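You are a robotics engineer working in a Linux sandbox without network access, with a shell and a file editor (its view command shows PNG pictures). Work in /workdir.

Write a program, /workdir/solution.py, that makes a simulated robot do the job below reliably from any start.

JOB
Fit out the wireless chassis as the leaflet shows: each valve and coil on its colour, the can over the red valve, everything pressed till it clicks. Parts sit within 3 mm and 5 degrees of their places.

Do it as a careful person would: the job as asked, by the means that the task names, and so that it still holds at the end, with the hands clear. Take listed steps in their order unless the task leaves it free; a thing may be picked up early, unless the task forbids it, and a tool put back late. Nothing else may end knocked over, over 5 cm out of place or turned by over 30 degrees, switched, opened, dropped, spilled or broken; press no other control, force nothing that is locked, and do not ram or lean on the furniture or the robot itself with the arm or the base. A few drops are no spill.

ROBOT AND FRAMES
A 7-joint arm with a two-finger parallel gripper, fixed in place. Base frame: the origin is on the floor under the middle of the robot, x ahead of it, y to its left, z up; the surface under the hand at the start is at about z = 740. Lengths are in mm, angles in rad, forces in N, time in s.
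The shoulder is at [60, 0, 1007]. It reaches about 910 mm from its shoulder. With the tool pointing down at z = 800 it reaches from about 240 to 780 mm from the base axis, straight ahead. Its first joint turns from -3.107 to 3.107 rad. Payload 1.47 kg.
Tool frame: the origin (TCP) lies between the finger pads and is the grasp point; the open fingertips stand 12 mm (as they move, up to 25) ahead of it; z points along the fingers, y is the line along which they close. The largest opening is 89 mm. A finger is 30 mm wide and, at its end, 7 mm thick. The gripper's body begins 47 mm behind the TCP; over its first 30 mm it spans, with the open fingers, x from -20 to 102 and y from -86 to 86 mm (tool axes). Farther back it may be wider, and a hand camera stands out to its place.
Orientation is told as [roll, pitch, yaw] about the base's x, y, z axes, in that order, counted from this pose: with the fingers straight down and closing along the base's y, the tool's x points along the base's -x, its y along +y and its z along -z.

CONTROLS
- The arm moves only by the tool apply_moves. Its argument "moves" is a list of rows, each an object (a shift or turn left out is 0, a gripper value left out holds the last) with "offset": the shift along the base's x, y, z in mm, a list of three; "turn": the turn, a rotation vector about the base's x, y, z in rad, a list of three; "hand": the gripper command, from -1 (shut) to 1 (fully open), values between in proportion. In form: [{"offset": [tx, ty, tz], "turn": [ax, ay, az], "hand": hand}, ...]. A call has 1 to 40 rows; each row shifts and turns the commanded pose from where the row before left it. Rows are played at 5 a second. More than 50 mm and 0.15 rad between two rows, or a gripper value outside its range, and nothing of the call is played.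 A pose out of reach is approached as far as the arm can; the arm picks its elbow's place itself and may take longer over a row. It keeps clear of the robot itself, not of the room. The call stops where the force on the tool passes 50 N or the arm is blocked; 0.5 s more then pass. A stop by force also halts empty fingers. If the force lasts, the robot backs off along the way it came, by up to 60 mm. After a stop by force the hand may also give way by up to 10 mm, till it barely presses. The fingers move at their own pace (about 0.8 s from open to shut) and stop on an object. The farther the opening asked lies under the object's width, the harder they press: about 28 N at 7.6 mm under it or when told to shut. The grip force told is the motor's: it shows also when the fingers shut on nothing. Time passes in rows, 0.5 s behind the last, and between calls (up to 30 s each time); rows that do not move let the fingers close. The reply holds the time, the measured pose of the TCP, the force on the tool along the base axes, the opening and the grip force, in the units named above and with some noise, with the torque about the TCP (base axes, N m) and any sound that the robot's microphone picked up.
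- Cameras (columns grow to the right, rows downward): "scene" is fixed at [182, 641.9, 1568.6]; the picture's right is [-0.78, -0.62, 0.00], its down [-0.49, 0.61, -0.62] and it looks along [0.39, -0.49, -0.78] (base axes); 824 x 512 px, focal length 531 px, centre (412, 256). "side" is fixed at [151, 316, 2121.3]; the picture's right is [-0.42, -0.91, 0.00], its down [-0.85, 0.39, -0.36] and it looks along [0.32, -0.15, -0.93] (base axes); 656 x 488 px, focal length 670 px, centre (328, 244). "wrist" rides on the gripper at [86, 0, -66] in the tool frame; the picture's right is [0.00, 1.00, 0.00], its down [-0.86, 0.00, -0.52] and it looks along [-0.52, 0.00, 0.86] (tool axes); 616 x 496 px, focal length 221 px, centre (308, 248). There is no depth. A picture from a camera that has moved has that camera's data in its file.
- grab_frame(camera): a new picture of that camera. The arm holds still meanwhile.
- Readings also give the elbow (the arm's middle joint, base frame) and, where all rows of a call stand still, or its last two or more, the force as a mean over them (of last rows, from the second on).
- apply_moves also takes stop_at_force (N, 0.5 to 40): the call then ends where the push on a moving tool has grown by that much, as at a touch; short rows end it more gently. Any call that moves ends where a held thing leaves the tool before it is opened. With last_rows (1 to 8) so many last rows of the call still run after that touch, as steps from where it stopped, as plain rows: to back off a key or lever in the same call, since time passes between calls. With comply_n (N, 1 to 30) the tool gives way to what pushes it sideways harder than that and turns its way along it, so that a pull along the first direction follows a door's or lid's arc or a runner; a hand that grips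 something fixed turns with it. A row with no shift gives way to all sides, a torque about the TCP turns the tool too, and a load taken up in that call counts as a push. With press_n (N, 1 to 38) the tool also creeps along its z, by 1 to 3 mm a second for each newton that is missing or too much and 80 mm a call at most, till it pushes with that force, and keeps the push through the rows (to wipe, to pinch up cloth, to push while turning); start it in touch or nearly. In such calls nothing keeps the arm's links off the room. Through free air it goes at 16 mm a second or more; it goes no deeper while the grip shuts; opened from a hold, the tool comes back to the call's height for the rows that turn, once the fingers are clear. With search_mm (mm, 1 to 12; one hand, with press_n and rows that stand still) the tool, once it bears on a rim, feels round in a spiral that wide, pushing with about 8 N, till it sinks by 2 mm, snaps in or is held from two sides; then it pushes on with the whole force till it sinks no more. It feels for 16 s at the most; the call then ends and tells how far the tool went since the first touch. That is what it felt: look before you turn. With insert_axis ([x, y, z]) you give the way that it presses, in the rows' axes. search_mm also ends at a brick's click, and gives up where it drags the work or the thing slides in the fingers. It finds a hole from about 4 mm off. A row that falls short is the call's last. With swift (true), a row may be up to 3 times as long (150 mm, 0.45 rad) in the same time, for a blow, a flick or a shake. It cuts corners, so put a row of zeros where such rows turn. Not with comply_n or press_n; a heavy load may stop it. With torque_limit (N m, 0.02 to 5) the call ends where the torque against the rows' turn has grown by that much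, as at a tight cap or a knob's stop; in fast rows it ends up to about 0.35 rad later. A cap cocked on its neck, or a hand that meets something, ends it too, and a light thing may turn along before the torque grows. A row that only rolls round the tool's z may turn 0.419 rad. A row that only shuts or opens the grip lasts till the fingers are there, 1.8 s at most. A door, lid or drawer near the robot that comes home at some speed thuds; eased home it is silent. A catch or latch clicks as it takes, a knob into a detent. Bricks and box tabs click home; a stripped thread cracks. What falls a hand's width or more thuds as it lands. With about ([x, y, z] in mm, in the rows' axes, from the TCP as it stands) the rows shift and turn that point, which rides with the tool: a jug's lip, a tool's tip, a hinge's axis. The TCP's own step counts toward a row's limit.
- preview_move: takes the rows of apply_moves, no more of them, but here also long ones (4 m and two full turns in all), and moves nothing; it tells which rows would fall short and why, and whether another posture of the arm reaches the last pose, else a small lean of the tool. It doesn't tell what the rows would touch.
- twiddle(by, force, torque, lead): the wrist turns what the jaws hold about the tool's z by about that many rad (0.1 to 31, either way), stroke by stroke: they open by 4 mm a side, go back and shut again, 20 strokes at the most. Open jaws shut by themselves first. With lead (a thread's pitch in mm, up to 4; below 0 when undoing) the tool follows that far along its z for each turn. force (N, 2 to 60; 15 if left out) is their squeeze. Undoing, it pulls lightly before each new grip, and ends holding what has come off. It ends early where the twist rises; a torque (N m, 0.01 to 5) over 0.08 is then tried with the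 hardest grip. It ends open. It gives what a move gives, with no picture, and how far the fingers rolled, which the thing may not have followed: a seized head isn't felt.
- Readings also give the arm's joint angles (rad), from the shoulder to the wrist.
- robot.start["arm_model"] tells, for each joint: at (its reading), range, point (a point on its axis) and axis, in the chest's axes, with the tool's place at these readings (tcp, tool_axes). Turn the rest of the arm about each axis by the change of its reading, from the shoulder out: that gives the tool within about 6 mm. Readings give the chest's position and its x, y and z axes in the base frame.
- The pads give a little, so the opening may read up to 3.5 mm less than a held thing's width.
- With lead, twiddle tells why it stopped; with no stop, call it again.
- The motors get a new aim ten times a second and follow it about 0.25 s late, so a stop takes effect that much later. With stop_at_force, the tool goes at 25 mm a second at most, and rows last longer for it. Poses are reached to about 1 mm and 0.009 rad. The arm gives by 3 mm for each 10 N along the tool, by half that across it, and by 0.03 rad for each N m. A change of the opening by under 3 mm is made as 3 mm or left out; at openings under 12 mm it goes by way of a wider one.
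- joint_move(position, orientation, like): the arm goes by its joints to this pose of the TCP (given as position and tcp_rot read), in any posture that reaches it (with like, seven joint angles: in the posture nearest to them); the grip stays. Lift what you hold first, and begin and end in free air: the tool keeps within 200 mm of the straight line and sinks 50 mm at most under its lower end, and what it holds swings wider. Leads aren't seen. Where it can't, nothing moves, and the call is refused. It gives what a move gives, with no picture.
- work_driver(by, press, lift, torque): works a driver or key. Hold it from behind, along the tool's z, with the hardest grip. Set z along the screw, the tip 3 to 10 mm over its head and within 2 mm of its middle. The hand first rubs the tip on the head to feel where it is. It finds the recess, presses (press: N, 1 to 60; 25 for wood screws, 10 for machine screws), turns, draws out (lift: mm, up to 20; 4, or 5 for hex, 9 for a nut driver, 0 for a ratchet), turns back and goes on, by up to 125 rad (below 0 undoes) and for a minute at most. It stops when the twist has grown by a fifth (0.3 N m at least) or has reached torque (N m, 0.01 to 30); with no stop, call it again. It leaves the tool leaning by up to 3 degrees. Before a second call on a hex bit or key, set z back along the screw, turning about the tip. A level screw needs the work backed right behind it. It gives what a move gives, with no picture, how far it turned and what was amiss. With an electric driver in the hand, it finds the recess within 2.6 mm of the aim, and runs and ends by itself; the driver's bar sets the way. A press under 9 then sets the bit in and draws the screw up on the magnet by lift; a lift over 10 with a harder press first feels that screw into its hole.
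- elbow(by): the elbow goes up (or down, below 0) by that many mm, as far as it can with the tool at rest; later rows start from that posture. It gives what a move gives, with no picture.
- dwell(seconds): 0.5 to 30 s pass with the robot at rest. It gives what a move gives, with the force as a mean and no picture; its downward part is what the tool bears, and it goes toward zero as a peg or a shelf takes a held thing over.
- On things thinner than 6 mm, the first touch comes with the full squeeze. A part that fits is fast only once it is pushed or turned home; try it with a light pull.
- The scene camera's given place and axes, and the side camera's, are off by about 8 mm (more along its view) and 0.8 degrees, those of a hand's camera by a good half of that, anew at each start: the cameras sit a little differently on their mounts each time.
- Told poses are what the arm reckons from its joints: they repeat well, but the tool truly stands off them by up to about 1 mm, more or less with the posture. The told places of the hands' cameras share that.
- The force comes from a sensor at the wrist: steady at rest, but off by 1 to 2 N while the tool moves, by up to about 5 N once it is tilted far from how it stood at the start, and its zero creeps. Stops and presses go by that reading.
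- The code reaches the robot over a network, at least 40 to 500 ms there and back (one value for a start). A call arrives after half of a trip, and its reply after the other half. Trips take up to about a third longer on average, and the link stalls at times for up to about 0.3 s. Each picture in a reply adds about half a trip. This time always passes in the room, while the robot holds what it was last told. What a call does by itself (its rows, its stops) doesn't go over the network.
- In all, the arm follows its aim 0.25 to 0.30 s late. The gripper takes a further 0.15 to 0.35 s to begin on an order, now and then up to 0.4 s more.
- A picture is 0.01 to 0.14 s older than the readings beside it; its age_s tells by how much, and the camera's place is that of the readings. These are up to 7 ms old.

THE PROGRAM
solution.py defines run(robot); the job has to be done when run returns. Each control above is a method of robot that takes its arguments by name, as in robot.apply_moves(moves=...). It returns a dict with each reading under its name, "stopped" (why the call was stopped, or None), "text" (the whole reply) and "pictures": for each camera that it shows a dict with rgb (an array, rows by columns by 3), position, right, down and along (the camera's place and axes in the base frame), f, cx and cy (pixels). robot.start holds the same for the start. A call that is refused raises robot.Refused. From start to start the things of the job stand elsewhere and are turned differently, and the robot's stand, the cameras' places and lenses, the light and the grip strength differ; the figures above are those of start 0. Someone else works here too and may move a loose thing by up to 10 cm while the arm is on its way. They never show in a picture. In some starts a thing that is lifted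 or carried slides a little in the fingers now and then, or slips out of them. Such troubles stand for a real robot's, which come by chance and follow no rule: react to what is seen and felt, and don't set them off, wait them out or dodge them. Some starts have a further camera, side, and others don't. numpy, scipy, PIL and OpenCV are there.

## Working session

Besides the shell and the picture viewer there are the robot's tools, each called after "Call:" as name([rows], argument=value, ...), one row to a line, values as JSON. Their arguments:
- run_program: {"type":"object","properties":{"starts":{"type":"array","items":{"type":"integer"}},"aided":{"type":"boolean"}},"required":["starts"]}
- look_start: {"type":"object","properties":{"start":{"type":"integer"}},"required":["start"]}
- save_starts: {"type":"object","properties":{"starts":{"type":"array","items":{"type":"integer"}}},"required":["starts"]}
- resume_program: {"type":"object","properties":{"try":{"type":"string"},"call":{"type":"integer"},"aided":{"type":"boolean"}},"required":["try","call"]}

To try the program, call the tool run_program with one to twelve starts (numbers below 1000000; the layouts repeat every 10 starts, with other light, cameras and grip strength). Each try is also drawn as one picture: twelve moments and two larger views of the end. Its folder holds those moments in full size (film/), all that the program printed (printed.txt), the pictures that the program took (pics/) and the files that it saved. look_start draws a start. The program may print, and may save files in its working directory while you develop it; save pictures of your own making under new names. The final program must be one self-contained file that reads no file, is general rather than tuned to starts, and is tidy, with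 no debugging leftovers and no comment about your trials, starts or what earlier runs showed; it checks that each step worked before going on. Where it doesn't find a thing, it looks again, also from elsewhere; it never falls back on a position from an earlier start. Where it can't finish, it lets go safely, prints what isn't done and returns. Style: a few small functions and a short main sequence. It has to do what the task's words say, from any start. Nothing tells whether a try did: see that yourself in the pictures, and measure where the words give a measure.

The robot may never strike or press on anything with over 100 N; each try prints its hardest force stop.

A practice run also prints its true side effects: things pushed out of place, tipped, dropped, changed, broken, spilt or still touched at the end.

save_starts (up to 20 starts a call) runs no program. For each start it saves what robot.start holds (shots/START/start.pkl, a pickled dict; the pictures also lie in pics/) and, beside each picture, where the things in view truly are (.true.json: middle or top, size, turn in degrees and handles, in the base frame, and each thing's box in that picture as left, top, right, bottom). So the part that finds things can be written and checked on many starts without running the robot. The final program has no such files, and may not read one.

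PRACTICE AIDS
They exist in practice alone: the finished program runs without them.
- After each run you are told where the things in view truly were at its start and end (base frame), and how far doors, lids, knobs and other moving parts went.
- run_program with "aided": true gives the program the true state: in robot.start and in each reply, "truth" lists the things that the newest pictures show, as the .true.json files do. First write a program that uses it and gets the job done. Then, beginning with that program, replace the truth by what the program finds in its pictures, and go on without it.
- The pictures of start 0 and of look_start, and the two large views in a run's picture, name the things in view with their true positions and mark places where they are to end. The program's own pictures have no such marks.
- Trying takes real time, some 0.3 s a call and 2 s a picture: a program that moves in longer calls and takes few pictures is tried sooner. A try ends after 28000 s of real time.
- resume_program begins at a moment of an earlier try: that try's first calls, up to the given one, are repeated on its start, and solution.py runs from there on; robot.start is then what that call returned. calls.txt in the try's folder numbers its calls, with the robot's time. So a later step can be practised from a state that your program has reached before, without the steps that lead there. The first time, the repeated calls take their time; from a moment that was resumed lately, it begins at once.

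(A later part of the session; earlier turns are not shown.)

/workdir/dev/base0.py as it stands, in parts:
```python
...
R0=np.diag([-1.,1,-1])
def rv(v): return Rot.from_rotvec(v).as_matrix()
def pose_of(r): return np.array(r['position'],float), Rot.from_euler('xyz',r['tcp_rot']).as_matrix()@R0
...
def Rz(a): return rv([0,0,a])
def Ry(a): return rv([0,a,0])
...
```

Call:
run_program(starts=[0], aided=true)

```text
start 0: the program ran to its end; ended at 30 s after 33 calls; force stops 0; side effects: none; picture: runs/003_start0/film.png
truly, at the start (base frame, mm): wireless chassis middle [563.0, 57.0, 792.0], turned -90.0 degrees; red radio valve middle [593.0, -338.0, 789.0], turned -167.0 degrees; gold radio valve middle [426.0, -161.0, 755.0], turned -56.0 degrees; grey radio valve middle [761.0, -49.0, 755.0], turned -85.0 degrees; large glass valve middle [733.0, -139.0, 759.0], turned -31.0 degrees; slim glass valve middle [602.0, -247.0, 759.0], turned 52.0 degrees; green tuning coil middle [705.0, 298.0, 755.0], turned 78.0 degrees; orange tuning coil middle [664.0, 506.0, 755.0], turned -7.0 degrees; small control knob middle [462.0, 511.0, 750.0], turned -66.0 degrees; large control knob middle [747.0, 44.0, 750.0], turned -159.0 degrees; small control knob middle [420.0, 131.0, 750.0], turned 121.0 degrees; screening can middle [596.0, 436.0, 762.0], turned -11.0 degrees; valve rack middle [533.0, -299.0, 748.0], turned -63.0 degrees
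truly, at the end (base frame, mm): wireless chassis middle [563.0, 57.0, 792.0], turned -90.0 degrees; red radio valve middle [593.0, -338.0, 789.0], turned -167.0 degrees; gold radio valve middle [426.0, -161.0, 755.0], turned -56.0 degrees; grey radio valve middle [761.0, -49.0, 755.0], turned -85.0 degrees; large glass valve middle [733.0, -139.0, 759.0], turned -31.0 degrees; slim glass valve middle [602.0, -247.0, 759.0], turned 52.0 degrees; green tuning coil middle [705.0, 298.0, 755.0], turned 78.0 degrees; orange tuning coil middle [664.0, 506.0, 755.0], turned -7.0 degrees; small control knob middle [462.0, 511.0, 750.0], turned -66.0 degrees; large control knob middle [747.0, 44.0, 750.0], turned -159.0 degrees; small control knob middle [420.0, 131.0, 750.0], turned 121.0 degrees; screening can middle [596.0, 436.0, 762.0], turned -11.0 degrees; wireless leaflet middle [938.0, 11.0, 873.0], turned -96.0 degrees; extension loudspeaker middle [962.0, 550.0, 860.0], turned -78.0 degrees
xt', 'taken', 'truth', 'pictures']
go 6 [ 111.7 -187.9   67.7] [ 0.005 -0.097  0.01 ] None [] 0.87 29.7
pic 14 0.5 ['stopped', 'text', 'taken', 'truth', 'pictures']
would fall short: row 1 (row 1: joint 7 at its end (1 is at the shoulder); short by 399.0 mm and 0.0 rad; no clear posture reaches the last pose from here)
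{'stopped': None, 'text': 'every row is in reach', 'every row is in reach': '', 'truth': [{'name': 'wireless chassis', 'centre': [563.0, 57.0, 792.0], 'size': [310.0, 190.0, 104.0], 'yaw': -90.0, 'tilt': 0, 'foot_top_z': [740.0, 844.0]}, {'name': 'red radio valve', 'centre': [593.0, -338.0, 789.0], 'size': [30.0, 30.0, 78.0], 'yaw': -167.0, 'tilt': 0, 'foot_top_z': [750.0, 828.0]}, {'name': 'gold radio valve', 'centre': [426.0, -161.0, 755.0], 'size': [30.0, 30.0, 78.0], 'yaw': -56.0, 'tilt': 90, 'foot_top_z': [736.0, 774.0]}, {'name': 'grey radio valve', 'centre': [761.0, -49.0, 755.0], 'size': [30.0, 30.0, 78.0], 'yaw': -85.0, 'tilt': 90, 'foot_top_z': [740.0, 770.0]}, {'name': 'large glass valve', 'centre': [733.0, -139.0, 759.0], 'size': [41.0, 41.0, 90.0], 'yaw': -31.0, 'tilt': 82, 'foot_top_z': [730.0, 788.0]}, {'name': 'slim glass valve', 'centre': [602.0, -247.0, 759.0], 'size': [28.0, 28.0, 84.0], 'yaw': 52.0, 'tilt': 99, 'foot_top_z': [735.0, 783.0]}, {'name': 'green tuning coil', 'centre': [705.0, 298.0, 755.0], 'size': [30.0, 30.0, 50.0], 'yaw': 78.0, 'tilt': 90, 'foot_top_z': [740.0, 770.0]}, {'name': 'orange tuning coil', 'centre': [664.0, 506.0, 755.0], 'size': [30.0, 30.0, 40.0], 'yaw': -7.0, 'tilt': 90, 'foot_top_z': [740.0, 770.0]}, {'name': 'small control knob', 'centre': [462.0, 511.0, 750.0], 'size': [27.0, 27.0, 20.0], 'yaw': -66.0, 'tilt': 0, 'foot_top_z': [740.0, 760.0]}, {'name': 'large control knob', 'centre': [747.0, 44.0, 750.0], 'size': [37.0, 37.0, 20.0], 'yaw': -159.0, 'tilt': 0, 'foot_top_z': [740.0, 760.0]}, {'name': 'small control knob', 'centre': [420.0, 131.0, 750.0], 'size': [27.0, 27.0, 20.0], 'yaw': 121.0, 'tilt': 0, 'foot_top_z': [740.0, 760.0]}, {'name': 'screening can', 'centre': [596.0, 436.0, 762.0], 'size': [44.0, 44.0, 74.0],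 'yaw': -11.0, 'tilt': 90, 'foot_top_z': [740.0, 784.0]}, {'name': 'wireless leaflet', 'centre': [938.0, 11.0, 873.0], 'size': [420.0, 193.0, 265.0], 'yaw': -96.0, 'tilt': 0, 'foot_top_z': [740.0, 1005.0]}, {'name': 'extension loudspeaker', 'centre': [962.0, 550.0, 860.0], 'size': [240.0, 130.0, 240.0], 'yaw': -78.0, 'tilt': 0, 'foot_top_z': [740.0, 980.0]}], 'pictures': {}}
```

```bash
cd /workdir; ls runs/003_start0 runs/003_start0/*/; cut -c1-400 runs/003_start0/printed.txt; head -20 runs/003_start0/calls.txt | cut -c1-200
```

```text
runs/003_start0:
calls.txt
film
film.png
log.pkl
pics
printed.txt
solution.py

runs/003_start0/film/:
00_0s.png
01_6s.png
02_6s.png
03_8s.png
04_15s.png
05_15s.png
06_21s.png
07_21s.png
08_27s.png
09_28s.png
10_28s.png
11_30s.png

runs/003_start0/pics/:
000_scene.json
000_scene.png
000_side.json
000_side.png
000_wrist.json
000_wrist.png
002_wrist.json
002_wrist.png
004_wrist.json
004_wrist.png
007_wrist.json
007_wrist.png
009_wrist.json
009_wrist.png
010_scene.json
010_scene.png
011_side.json
011_side.png
014_wrist.json
014_wrist.png
018_wrist.json
018_wrist.png
021_wrist.json
021_wrist.png
024_wrist.json
024_wrist.png
027_wrist.json
027_wrist.png
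031_wrist.json
031_wrist.png
032_scene.json
032_scene.png
033_side.json
033_side.png
035_wrist.json
035_wrist.png
['Refused', 'start']
go 7 [-0.4  0.1 -0.3] [-0.001  0.002 -0.002] None [] 1.34 2.1
time_s: 2.1
position: [449.6, 57.1, 999.7]
tcp_rot: [-0.001, 0.002, -0.002]
wrist_force: [-0.2, 0.4, 0.2]
moment: [-0.07, -0.03, 0.0]
grip_width: 88.7
finger_force: 0.1
joint angles: [-0.677, -0.375, 0.724, 2.22, 0.258, 1.222, 3.065]
elbow: [27.1, 70.9, 1294.0]
joints allow a turn about the tool's z of: [0.698, -6.283]
chest position: [-0.1, 0.1, 1007.1]
chest axes: [[1.0, 0.0, 0.0], [0.0, 1.0, 0.0], [0.0, 0.0, 1.0]]
pic 0 0.61 ['stopped', 'text', 'taken', 'truth', 'pictures']
taken
go 5 [0.  0.5 0.4] [ 0.002 -0.002  0.004] None [] 1.05 4.1
pic 1 0.59 ['stopped', 'text', 'taken', 'truth', 'pictures']
go 3 [-0.7 -0.6  0.3] [-0.    -0.002 -0.005] None [] 0.99 5.7
pic 2 0.68 ['stopped', 'text', 'taken', 'truth', 'pictures']
go 4 [ 0.4  0.2 -1.1] [0.002 0.    0.   ] None [] 1.04 7.5
pic 3 0.54 ['stopped', 'text', 'taken', 'truth', 'pictures']
pic 4 0.62 ['stopped', 'text', 'taken', 'truth', 'pictures']
pic 5 0.56 ['stopped', 'text', 'taken', 'truth', 'pictures']
go 5 [-0.2  0.2 -0.2] [-0.002  0.003  0.   ] None [] 1.34 10.2
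go 2 [ 0.5 -1.1  0.6] [0.    0.002 0.   ] None [] 0.82 11.3
pic 6 0.6 ['stopped', 'text', 'taken', 'truth', 'pictures']
go 3 [0.3 0.4 0.7] [-0.002 -0.005 -0.   ] None [] 0.91 12.8
go 6 [-0.3 -0.4 -0.2] [ 0.002  0.007 -0.   ] None [] 1.21 14.7
pic 7 0.76 ['stopped', 'text', 'taken', 'truth', 'pictures']
go 6 [-0.8  1.4 -1. ] [ 0.003 -0.    -0.001] None [] 1.42 17.0
go 2 [ 0.3 -0.5  0.9] [-0.003 -0.005 -0.   ] None [] 0.84 18.2
pic 8 0.58 ['stopped', 'text', 'taken', 'truth', 'pictures']
go 6 [ 0.5 -0.4 -0.4] [0.002 0.001 0.001] None [] 1.8 21.1
pic 9 0.66 ['stopped', 'text', 'taken', 'truth', 'pictures']
go 8 [  1.7 -59.8  16.8] [-0.002 -0.101  0.002] None [] 1.64 23.7
go 4 [  1.2 -58.2 114. ] [ 0.    -0.103  0.002] None [] 1.0 25.4
pic 10 0.52 ['stopped', 'text', 'taken', 'truth', 'pictures']
go 7 [ 117.6 -196.2   71.6] [ 0.001 -0.103  0.01 ] None [] 0.67 26.6
go 7 [ 114.5 -191.9  109.4] [ 0.001 -0.103  0.01 ] None [] 0.78 27.5
pic 11 0.51 ['stopped', 'text', 'taken', 'truth', 'pictures']
pic 12 0.64 ['stopped', 'text', 'taken', 'truth', 'pictures']
pic 13 0.5 ['stopped', 'text', 'taken', 'truth', 'pictures']
go 6 [ 111.7 -187.9   67.7] [ 0.005 -0.097  0.01 ] None [] 0.87 29.7
pic 14 0.5 ['stopped', 'text', 'taken', 'truth', 'pictures']
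would fall short: row 1 (row 1: joint 7 at its end (1 is at the shoulder); short by 399.0 mm and 0.0 rad; no clear posture reaches the last pose from here)
{'stopped': None, 'text': 'every row is in reach', 'every row is in reach': '', 'truth': [{'name': 'wireless chassis', 'centre': [563.0, 57.0, 792.0], 'size': [310.0, 190.0, 104.0], 'yaw': -90.0, 'tilt': 0, 'foot_top_z': [740.0, 844.0]}, {'name': 'red radio valve', 'centre': [593.0, -338.0, 789.0], 'size': [30.0, 30.0, 78.0], 'yaw': -167.0, 'tilt': 0, 'foot_top_z': [750.0, 828.0]}, {'name': 'gold 
1 2.1 s apply_moves
2 2.2 s grab_frame
3 4.1 s apply_moves
4 4.2 s grab_frame
5 5.7 s apply_moves
6 5.9 s grab_frame
7 7.5 s apply_moves
8 7.7 s grab_frame
9 7.9 s grab_frame
10 8.2 s grab_frame
11 10.2 s apply_moves
12 11.3 s apply_moves
13 11.4 s grab_frame
14 12.8 s apply_moves
15 14.7 s apply_moves
16 14.9 s grab_frame
17 17.0 s apply_moves
18 18.2 s apply_moves
19 18.4 s grab_frame
20 21.1 s apply_moves
```

View /workdir/runs/003_start0/film.png

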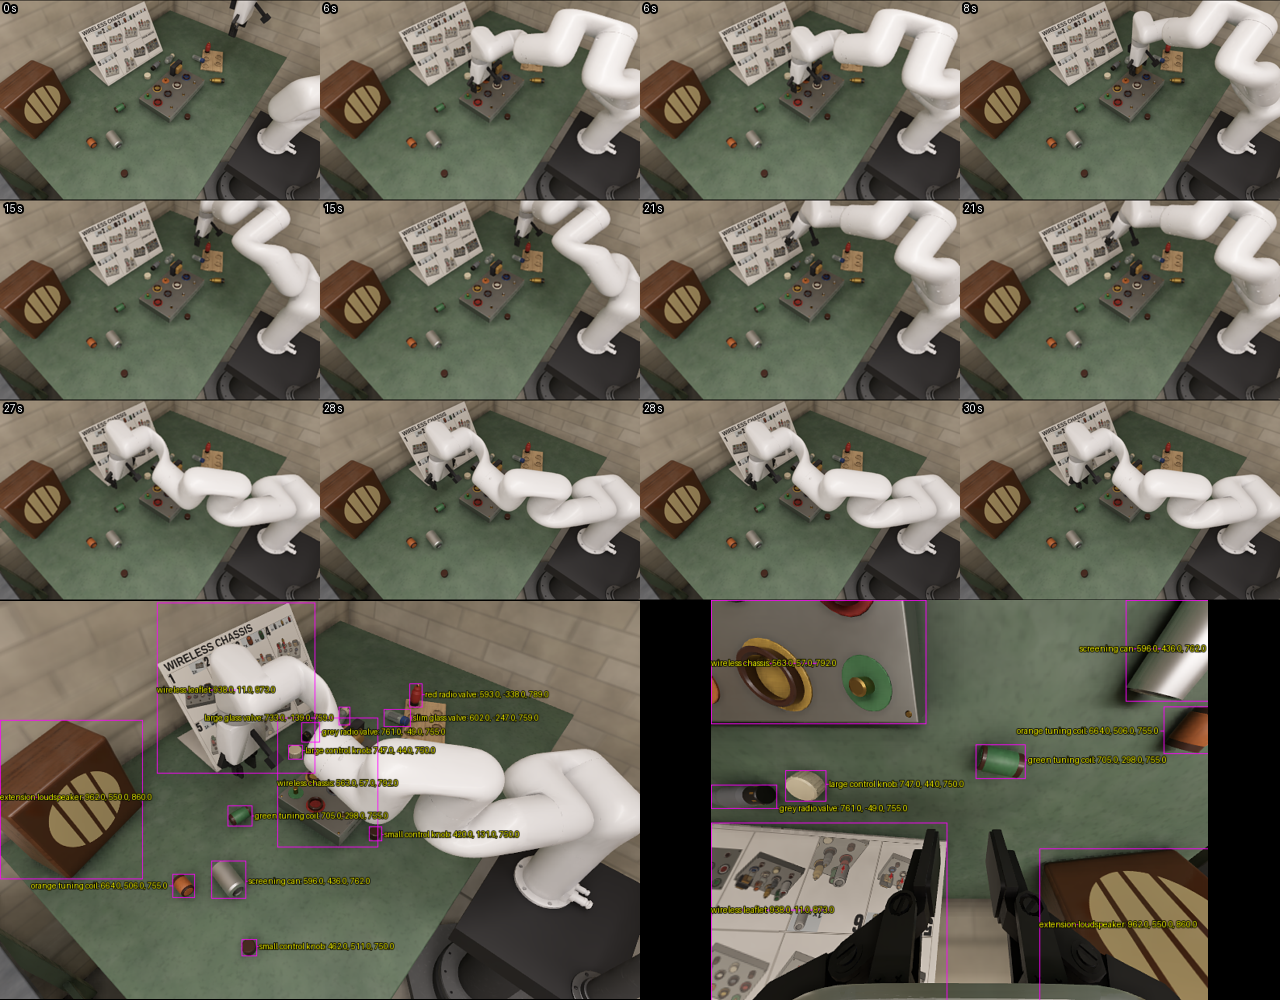

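```bash
cd /workdir; cat > dev/mont.py <<'EOF'
import sys,cv2,numpy as np
def mont(ims,out,cols=2,scale=1):
    ims=[cv2.imread(i) if isinstance(i,str) else i for i in ims]
    if scale!=1: ims=[cv2.resize(i,None,fx=scale,fy=scale,interpolation=cv2.INTER_CUBIC if scale>1 else cv2.INTER_AREA) for i in ims]
    h=max(i.shape[0] for i in ims); w=max(i.shape[1] for i in ims)
    rows=(len(ims)+cols-1)//cols
    M=np.zeros((rows*h,cols*w,3),np.uint8)
    for k,i in enumerate(ims): M[k//cols*h:k//cols*h+i.shape[0],k%cols*w:k%cols*w+i.shape[1]]=i
    cv2.imwrite(out,M)
if __name__=='__main__': mont(sys.argv[4:],sys.argv[1],int(sys.argv[2]),float(sys.argv[3]))
EOF
P=runs/003_start0/pics; python3 dev/mont.py v/a.png 2 1.3 $P/004_wrist.png $P/007_wrist.png $P/009_wrist.png $P/014_wrist.png;  python3 dev/mont.py v/b.png 2 1.3 $P/018_wrist.png $P/021_wrist.png $P/024_wrist.png $P/035_wrist.png; cat $P/004_wrist.json; grep -n "" runs/003_start0/calls.txt | tail -14
```

```text
{"position": [539.2, 56.2, 1000.0], "right": [-0.0048, 1.0, 0.001], "down": [0.9694, 0.0044, 0.2453], "along": [0.2453, 0.0021, -0.9694], "f": 220.9, "cx": 308.0, "cy": 248.0, "age_s": 0.03}20:20 21.1 s apply_moves
21:21 21.3 s grab_frame
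22:22 23.7 s apply_moves
23:23 25.4 s apply_moves
24:24 25.6 s grab_frame
25:25 26.6 s apply_moves
26:26 27.5 s apply_moves
27:27 27.6 s grab_frame
28:28 27.9 s grab_frame
29:29 28.1 s grab_frame
30:30 29.7 s apply_moves
31:31 29.8 s grab_frame
32:32 30.1 s preview_move
33:33 30.2 s preview_move
```

View /workdir/v/a.png

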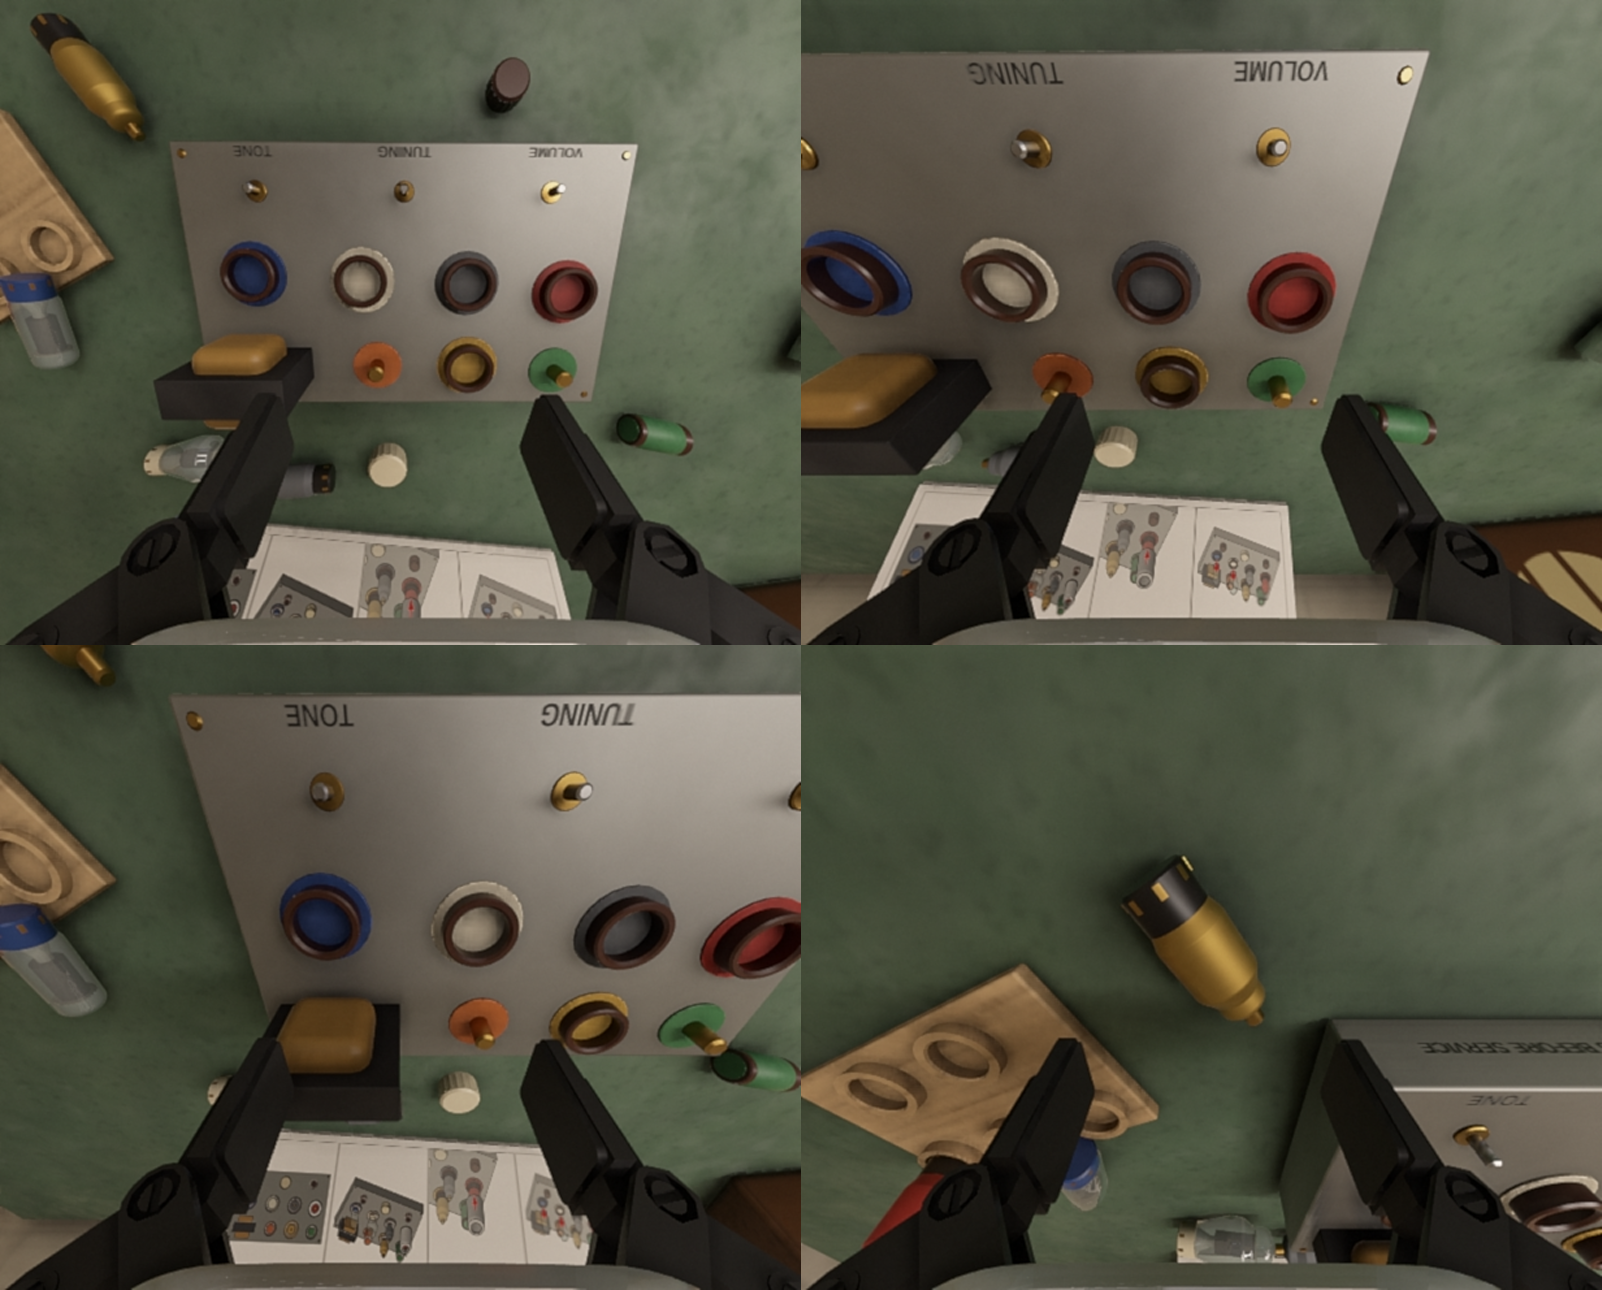

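View /workdir/v/b.png

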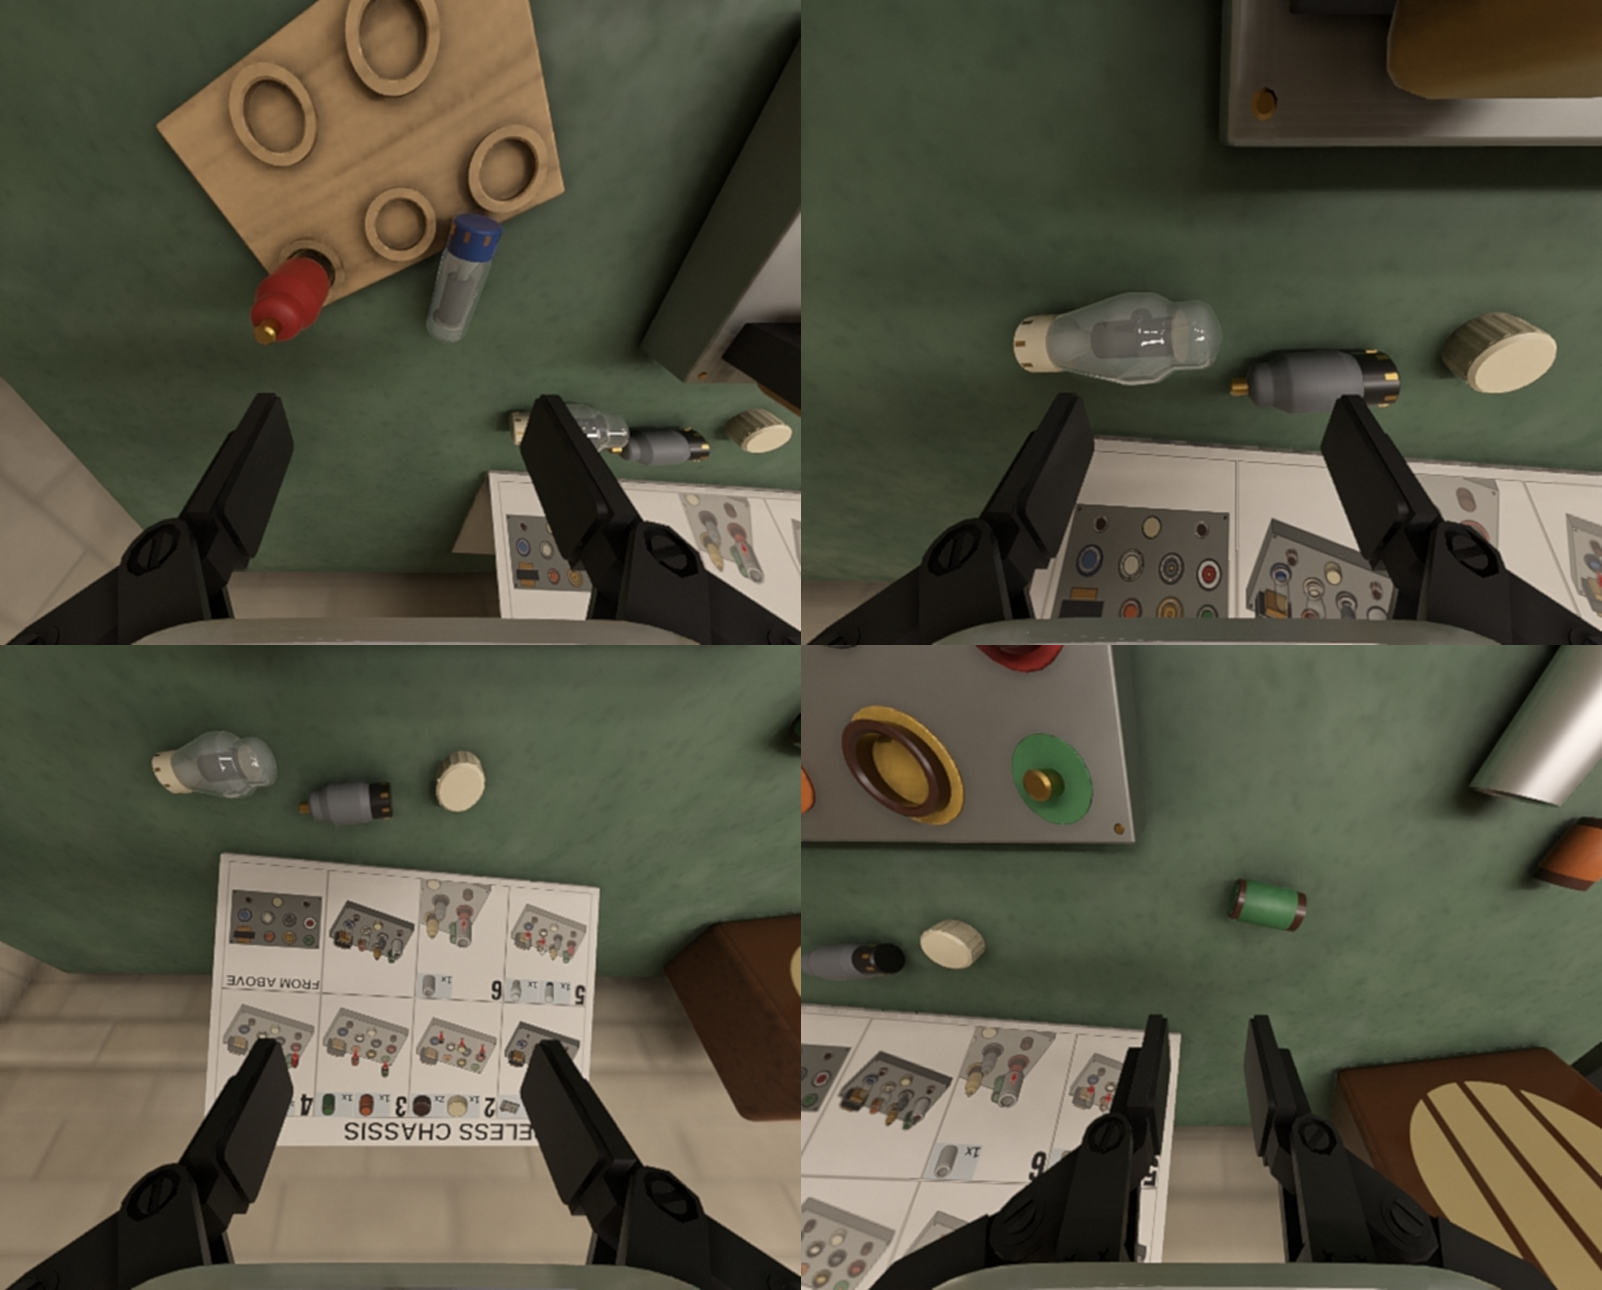

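```bash
cd /workdir; python3 - <<'EOF'
import pickle,numpy as np
for i in range(20):
    s=pickle.load(open(f'shots/{i}/start.pkl','rb'))
    print(i,s['position'],s['tcp_rot'],s['chest position'],s['chest axes'][0],s['arm_model']['point'][0],[ (c,p['f']) for c,p in s['pictures'].items()], s['joint angles'])
EOF
python3 - <<'EOF'
import sys; sys.path.insert(0,'/workdir/dev')
from mont import mont
mont([f'/workdir/shots/{i}/pics/000_wrist.png' for i in range(20)],'/workdir/v/a.png',5,0.55)
EOF
```

```text
0 [417.5, -199.4, 1053.8] [0.0, 0.0, 0.0] [-0.1, 0.1, 1007.1] [1.0, 0.0, 0.0] [60.0, 0.0, 0.0] [('scene', 531.0), ('wrist', 220.9), ('side', 670.4)] [-0.675, -0.239, 0.147, 2.04, 0.035, 1.339, 2.602]
1 [377.7, -244.0, 1090.9] [0.0, 0.002, 0.002] [-0.1, 0.1, 1007.1] [1.0, 0.0004, 0.0] [60.0, 0.0, 0.0] [('scene', 703.4), ('wrist', 220.9), ('side', 608.5)] [-0.632, -0.26, -0.021, 1.957, -0.005, 1.447, 2.489]
2 [461.4, -35.3, 1003.2] [0.0, 0.0, 0.0] [-0.0, -0.1, 1007.1] [1.0, 0.0004, 0.0] [60.0, 0.0, 0.0] [('scene', 703.4), ('wrist', 220.9), ('side', 460.5)] [1.218, -0.616, -1.063, 2.161, -0.543, 1.347, -2.765]
3 [467.6, -247.2, 1095.4] [0.0, 0.0, 0.0] [0.1, 0.1, 1006.9] [1.0, 0.0004, 0.0] [60.0, 0.0, 0.0] [('scene', 596.8), ('wrist', 220.9), ('side', 419.1)] [-0.529, -0.002, -0.016, 1.674, 0.0, 1.47, 2.595]
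4 [419.5, -195.0, 1012.4] [0.0, 0.0, 0.0] [0.1, 0.2, 1006.9] [1.0, 0.0, 0.0] [60.0, 0.0, 0.0] [('scene', 638.2), ('wrist', 220.9), ('side', 450.9)] [-0.771, -0.236, 0.25, 2.15, 0.061, 1.222, 2.592]
5 [417.7, 296.5, 1014.3] [0.0, 0.0, 0.0] [0.1, 0.1, 1006.9] [1.0, 0.0004, 0.0] [60.0, 0.0, 0.0] [('scene', 644.1), ('wrist', 220.9), ('side', 490.5)] [0.689, -0.044, 0.003, 1.955, 0.0, 1.23, -2.45]
6 [427.5, 320.2, 1017.7] [0.0, 0.0, 0.0] [0.0, 0.2, 1006.9] [1.0, 0.0, 0.0] [60.0, 0.0, 0.0] [('scene', 703.4), ('wrist', 220.9), ('side', 576.7)] [0.684, 0.031, 0.035, 1.857, -0.002, 1.251, -2.424]
7 [440.0, -142.5, 1038.6] [0.0, 0.0, 0.0] [-0.1, -0.1, 1007.1] [1.0, 0.0004, 0.0] [60.0, 0.0, 0.0] [('scene', 681.3), ('wrist', 220.9), ('side', 577.8)] [-0.791, -0.269, 0.382, 2.093, 0.103, 1.3, 2.693]
8 [383.2, -39.0, 1081.3] [-0.002, 0.0, 0.0] [-0.1, 0.1, 1006.9] [1.0, 0.0004, 0.0] [60.0, 0.0, 0.0] [('scene', 559.5), ('wrist', 220.9), ('side', 610.0)] [-1.564, -1.044, 0.799, 2.128, 0.691, 1.817, 2.255]
9 [391.9, 2.0, 1048.2] [0.0, 0.0, 0.0] [0.0, -0.0, 1006.9] [1.0, 0.0, 0.0] [60.0, 0.0, 0.0] [('scene', 613.8), ('wrist', 220.9), ('side', 670.4)] [1.429, -1.059, -0.853, 2.21, -0.73, 1.738, -2.374]
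10 [391.2, -12.9, 1069.1] [0.0, 0.0, 0.0] [-0.1, -0.1, 1007.2] [1.0, 0.0, 0.0] [60.0, 0.0, 0.0] [('scene', 521.7), ('wrist', 220.9), ('side', 637.5)] [1.422, -1.056, -0.829, 2.147, -0.719, 1.798, -2.407]
11 [444.9, -125.9, 999.6] [0.0, 0.0, 0.0] [-0.0, -0.0, 1006.9] [1.0, 0.0004, 0.0] [60.0, 0.0, 0.0] [('scene', 576.0), ('wrist', 220.9), ('side', 670.4)] [-0.759, -0.258, 0.401, 2.192, 0.108, 1.189, 2.733]
12 [404.9, -224.2, 1064.3] [0.0, 0.0, 0.0] [0.0, -0.0, 1006.7] [1.0, 0.0004, 0.0] [60.0, 0.0, 0.0] [('scene', 612.3), ('wrist', 220.9), ('side', 505.3)] [-0.702, -0.232, 0.112, 2.004, 0.026, 1.368, 2.541]
13 [317.3, -259.5, 1008.1] [0.0, 0.0, 0.0] [-0.1, -0.0, 1007.0] [1.0, 0.0004, 0.0] [60.0, 0.0, 0.0] [('scene', 480.3), ('wrist', 220.9), ('side', 605.7)] [-0.82, -0.377, 0.026, 2.295, 0.01, 1.223, 2.342]
14 [401.7, 192.9, 1092.7] [0.0, 0.0, 0.002] [0.2, -0.1, 1007.1] [1.0, 0.0004, 0.0] [60.0, 0.0, 0.0] [('scene', 528.1), ('wrist', 220.9), ('side', 539.6)] [1.166, -0.344, -0.534, 1.972, -0.175, 1.47, -2.466]
15 [476.3, -124.4, 1078.8] [-0.002, 0.0, 0.002] [-0.1, -0.0, 1007.0] [1.0, 0.0004, 0.0] [60.0, 0.0, 0.0] [('scene', 554.3), ('wrist', 220.9), ('side', 670.4)] [-0.988, -0.19, 0.628, 1.883, 0.112, 1.414, 2.754]
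16 [373.5, 273.2, 1066.9] [0.0, 0.0, 0.0] [-0.0, -0.1, 1007.0] [1.0, 0.0004, 0.0] [60.0, 0.0, 0.0] [('scene', 703.4), ('wrist', 220.9), ('side', 538.3)] [0.777, -0.215, -0.052, 1.981, -0.012, 1.375, -2.416]
17 [462.6, 13.0, 1002.2] [0.0, 0.0, 0.0] [-0.0, -0.0, 1006.9] [1.0, 0.0004, 0.0] [60.0, 0.0, 0.0] [('scene', 629.2), ('wrist', 220.9), ('side', 578.4)] [1.215, -0.513, -0.998, 2.175, -0.443, 1.29, -2.73]
18 [400.4, 258.3, 1073.8] [0.002, 0.0, 0.0] [0.0, -0.1, 1007.0] [1.0, 0.0004, 0.0] [60.0, 0.0, 0.0] [('scene', 655.7), ('wrist', 220.9), ('side', 536.2)] [0.679, -0.176, -0.028, 1.925, -0.003, 1.391, -2.489]
19 [441.7, -137.0, 1019.4] [-0.002, -0.001, 0.0] [0.1, -0.1, 1007.0] [1.0, 0.0004, 0.0] [60.0, 0.0, 0.0] [('scene', 593.2), ('wrist', 220.9), ('side', 670.4)] [-0.778, -0.265, 0.389, 2.145, 0.105, 1.243, 2.705]
```

View /workdir/v/a.png

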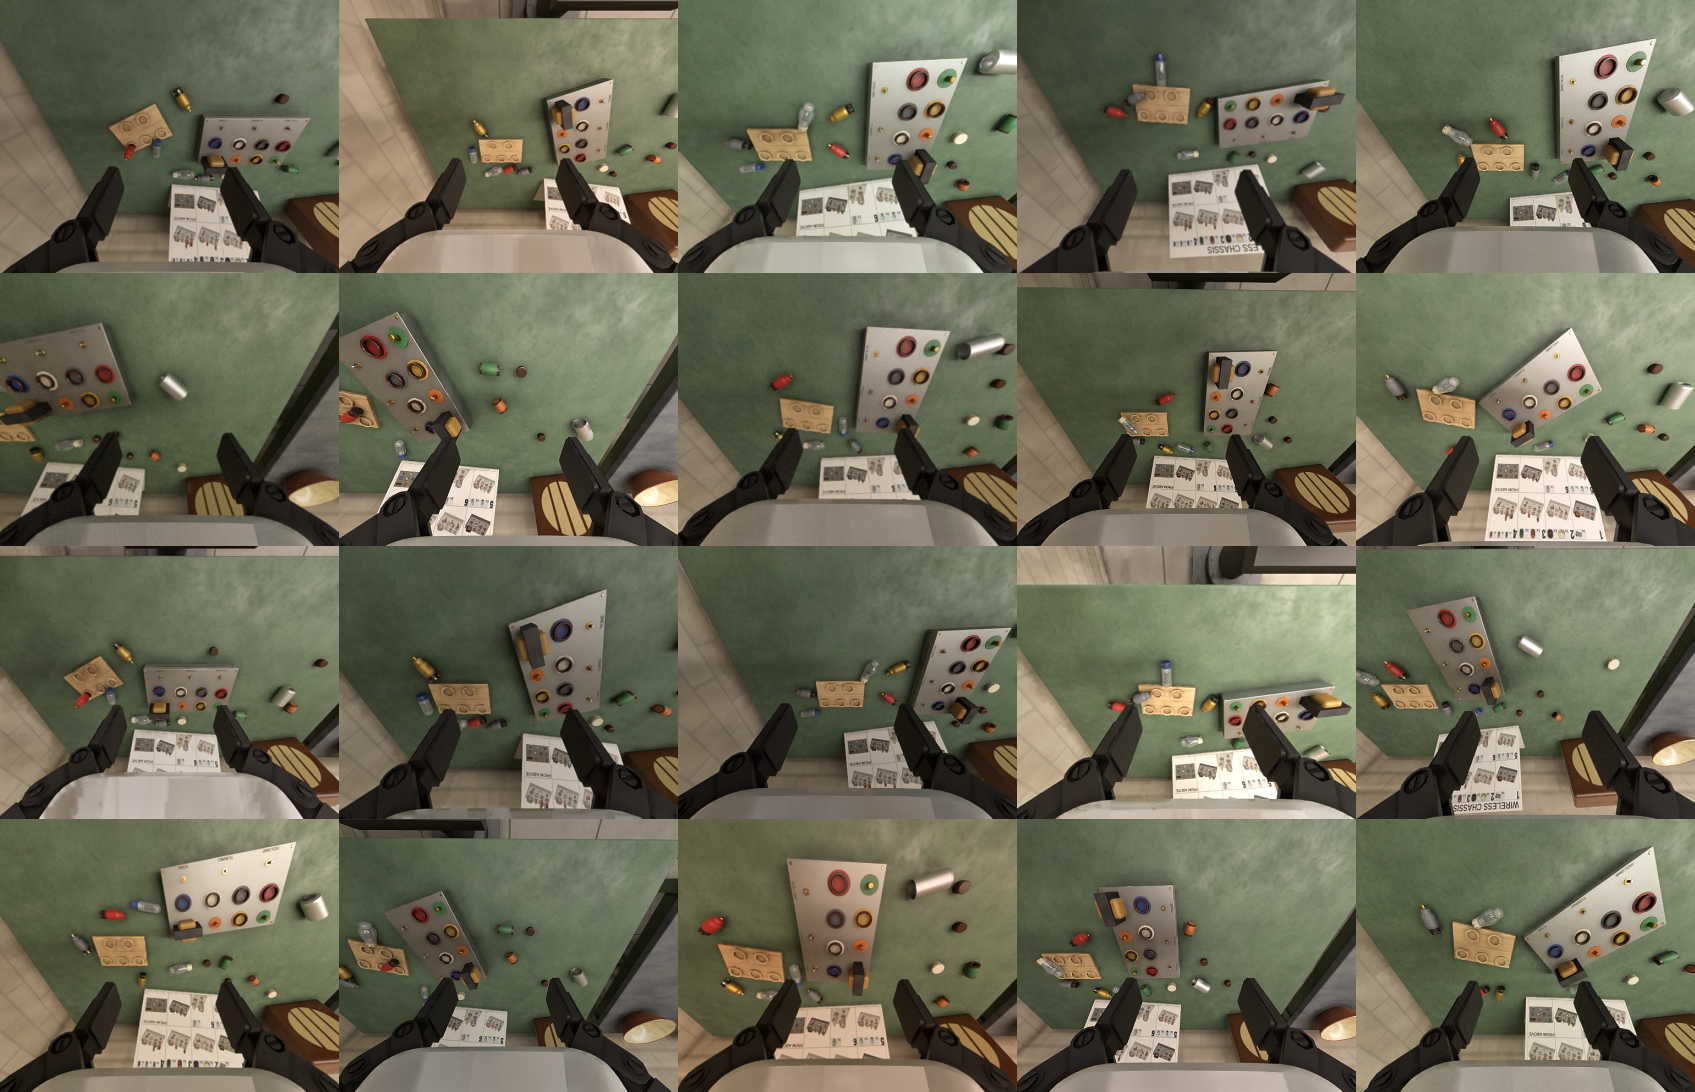

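```bash
cd /workdir; python3 - <<'EOF'
import pickle,numpy as np,sys,json
sys.path.insert(0,'dev')
from base0 import *
for i in range(20):
    s=pickle.load(open(f'shots/{i}/start.pkl','rb'))
    p,R=pose_of(s); w=s['pictures']['wrist']
    ex={}
    for c in ['scene','side','wrist']:
        for t in json.load(open(f'shots/{i}/pics/000_{c}.true.json'))['things']:
            if 'leaf' in t['name'] or 'loud' in t['name']: ex[t['name'][-7:]]=(t['centre'],t['yaw'])
    print(i,np.round(R.T@(w['position']-p),1),np.round(R.T@w['along'],3),np.round(R.T@w['right'],3),np.round(s['pictures']['scene']['position']),np.round(s['pictures']['side']['position']),ex)
EOF
cat > dev/kin0.py <<'EOF'
def skew(a): return np.array([[0,-a[2],a[1]],[a[2],0,-a[0]],[-a[1],a[0],0]])
class Arm:
    def __init__(s,start):
        m=start['arm_model']; C=np.array(start['chest axes'],float).T; o=np.array(start['chest position'],float)
        s.at=np.array(m['at']); s.lo,s.hi=np.array(m['range']).T
        s.pt=np.array(m['point'])@C.T+o; ax=np.array(m['axis'])@C.T; s.ax=ax/np.linalg.norm(ax,axis=1,keepdims=True)
        s.tcp=C@m['tcp']+o; s.R=Rot.from_matrix(C@np.array(m['tool_axes']).T).as_matrix()
        s.K=[skew(a) for a in s.ax]
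    def fk(s,q):
        n=len(q); R=np.tile(np.eye(3),(n,1,1)); t=np.zeros((n,3)); P=[];A=[]
        for j in range(7):
            P.append(R@s.pt[j]+t); A.append(R@s.ax[j])
            d=(q[:,j]-s.at[j])[:,None,None]
            R=R@(np.eye(3)+np.sin(d)*s.K[j]+(1-np.cos(d))*(s.K[j]@s.K[j]))
            t=P[-1]-R@s.pt[j]
        return R@s.tcp+t,R@s.R,np.stack(P,1),np.stack(A,1)
    def ik(s,p,R,q=None,it=40,m=0.12):
        p=np.atleast_2d(p); R=R.reshape(-1,3,3)
        if q is None:
            az=np.arctan2(p[:,1],p[:,0]-60)
            q=np.tile([0,0.3,0,1.6,0,1.2,0.],(len(p),1)); q[:,0]=az
            Rq=s.fk(q)[1]; D=Rq.transpose(0,2,1)@R
            q[:,6]=np.arctan2(D[:,1,0]-D[:,0,1],D[:,0,0]+D[:,1,1])
        q=q.copy()
        for k in range(it):
            t,Rq,P,A=s.fk(q)
            e=np.hstack([(p-t)/300,Rot.from_matrix(R@Rq.transpose(0,2,1)).as_rotvec()])
            J=np.concatenate([np.cross(A,t[:,None]-P)/300,A],2).transpose(0,2,1)
            pull=np.zeros_like(q); 
            if k<it-6: pull[:,2]=-0.5*q[:,2]
            d=pull+(J.transpose(0,2,1)@np.linalg.solve(J@J.transpose(0,2,1)+1e-3*np.eye(6),(e-(J@pull[...,None])[...,0])[...,None]))[...,0]
            d*=np.minimum(1,0.4/np.abs(d).max(1,keepdims=True).clip(1e-9))
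            q=np.clip(q+d,s.lo+m,s.hi-m)
        return q,np.linalg.norm(e,axis=1)<0.004
def rpy(R): return Rot.from_matrix(R@R0.T).as_euler('xyz').tolist()
class B(A):
    def __init__(s,robot):
        A.__init__(s,robot); s.arm=Arm(robot.start)
        p,R=pose_of(robot.start); w=robot.start['pictures']['wrist']
        s.cp=R.T@(w['position']-p); s.cR=R.T@np.array([w['right'],w['down'],w['along']]).T
    def jm(s,p,R):
        q,ok=s.arm.ik(np.array(p,float),R); t=time.time()
        try: s.last=s.r.joint_move(position=list(map(float,p)),orientation=rpy(R),like=q[0].tolist())
        except s.r.Refused as e: print('refused',p,e); return
        p1,R1=pose_of(s.last); f=s.arm.fk(np.array([s.last['joint angles']]))
        print('jm',ok,np.round(q[0],2),np.round(s.last['joint angles']-q[0],2),np.round(p1-p,1),np.round(f[0][0]-p1,1),s.last['stopped'],round(time.time()-t,2),s.last['time_s'])
    def view(s,target,dist,yaw,off):
        """camera at dist from the target; tool tilted by off about its y"""
        R=Rz(yaw)@Ry(off)@R0
        look=R@s.cR@rv([0.3,0,0])@[0,0,1]
        s.jm(np.array(target)-dist*look-R@s.cp,R)
    def pic(s,cam='wrist'):
        r=s.r.grab_frame(camera=cam); r['state']={k:v for k,v in s.last.items() if k not in('pictures','truth')}
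        s.log.append(r); return r
EOF
cat dev/base0.py dev/kin0.py > solution.py; cat >> solution.py <<'EOF'
def run(robot):
    a=B(robot)
    T={t['name']:t for t in robot.start['truth']}
    c=np.array(T['wireless chassis']['centre']); c[2]=780
    pi=np.pi
    for y in (-330,0,350):
        a.view([560,y,740],400,pi+np.arctan2(y,500),0.2); a.pic()
    for yaw,off in ((pi,0.2),(pi/2,0.2),(0.4,0.2),(-pi/2,0.2),(pi,-0.2),(pi,0.7),(pi/2,-0.2),(-pi/2,-0.2)):
        a.view(c,230,yaw,off); a.pic()
    print(a.last['text'])
    for t in robot.start['truth']:
        if 'chassis' in t['name'] or 'leaf' in t['name'] or 'loud' in t['name']: continue
        p=np.array(t['centre']); az=np.arctan2(p[1],p[0]-60)
        for yaw,off in ((pi/2,0),(-pi/2,0),(pi,0.5)):
            if np.hypot(p[0]-60,p[1])>680 and yaw==pi: yaw=0.4; off=-0.1
            a.view(p,190 if 'rack' in t['name'] else 165,az+yaw,off); a.pic()
    a.view([700,0,740],400,0.5,-0.2); a.pic()
    pickle.dump(a.log,open('log.pkl','wb'))
EOF
```

```text
0 [ 86.5  -0.8 -66.4] [-0.518 -0.001  0.855] [-0.     1.     0.001] [ 182.  642. 1569.] [ 151.  316. 2121.] {}
1 [ 86.3  -1.  -66.6] [-0.517  0.001  0.856] [-0.     1.    -0.001] [ 456. 1004. 1716.] [ 373.   54. 1831.] {}
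2 [ 87.    0.4 -66.3] [-0.517  0.     0.856] [ 0.  1. -0.] [ -82.  739. 1810.] [ 279.  215. 1827.] {}
3 [ 87.2  -0.1 -66.4] [-0.518 -0.     0.856] [-0.  1.  0.] [  73.  458. 1625.] [ 360. -294. 1848.] {}
4 [ 86.5  -0.9 -66.3] [-0.516 -0.002  0.857] [0.001 1.    0.003] [ -74.  460. 1541.] [ 402. -159. 1868.] {}
5 [ 85.9   0.5 -66.4] [-0.517  0.     0.856] [0.001 1.    0.   ] [ -42. -566. 1531.] [ 308. -165. 1877.] {}
6 [ 86.9  -0.4 -66.3] [-0.516  0.002  0.857] [ 0.001  1.    -0.001] [-180. -410. 1492.] [ 294. -253. 1869.] {}
7 [ 86.6   0.7 -66. ] [-0.516  0.     0.857] [0. 1. 0.] [  34.  635. 1424.] [ 370.  -28. 1869.] {}
8 [ 86.5  -0.5 -66.5] [-0.518  0.003  0.855] [ 0.002  1.    -0.002] [ 347.  733. 1493.] [ 362.  191. 1795.] {}
9 [ 86.   -0.4 -66.3] [-0.517 -0.001  0.856] [-0.002  1.     0.   ] [  21.  621. 1602.] [ -55.   90. 2153.] {}
10 [ 86.8   0.3 -66.4] [-0.517 -0.     0.856] [-0.  1.  0.] [ 339.  771. 1521.] [ 361.  -12. 1836.] {}
11 [ 85.7  -0.1 -66.6] [-0.517  0.001  0.856] [ 0.001  1.    -0.001] [ 244.  647. 1519.] [  72.   34. 2105.] {}
12 [ 86.   -0.5 -66.4] [-0.516  0.     0.856] [ 0.  1. -0.] [ -41.  477. 1517.] [ 621.  -27. 1889.] {}
13 [ 87.3  -0.6 -66.4] [-0.518  0.002  0.856] [ 0.002  1.    -0.   ] [ 363. -592. 1703.] [ 228.  152. 1831.] {}
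14 [ 86.4  -0.8 -66.3] [-0.516 -0.     0.856] [-0.002  1.    -0.001] [ 187.  779. 1429.] [ 240.   68. 1849.] {}
15 [ 86.2   0.8 -66.4] [-0.518  0.     0.856] [-0.     1.    -0.001] [ 405.  740. 1507.] [ 159.  -67. 2208.] {}
16 [ 85.6   0.3 -66.2] [-0.516 -0.     0.856] [0.002 1.    0.001] [  70. -471. 1662.] [ 810.  115. 1907.] {}
17 [ 85.9   0.2 -66.3] [-0.517  0.001  0.856] [ 0.     1.    -0.001] [ 250.  733. 1464.] [ 309. -122. 1848.] {}
18 [ 87.1  -0.4 -66.2] [-0.517  0.001  0.856] [ 0.001  1.    -0.   ] [ 282. -421. 1625.] [ 434.  352. 1768.] {}
19 [ 86.2  -0.8 -66.3] [-0.518  0.     0.855] [-0.001  1.    -0.001] [  58.  609. 1636.] [ 662.  -18. 2254.] {}
```

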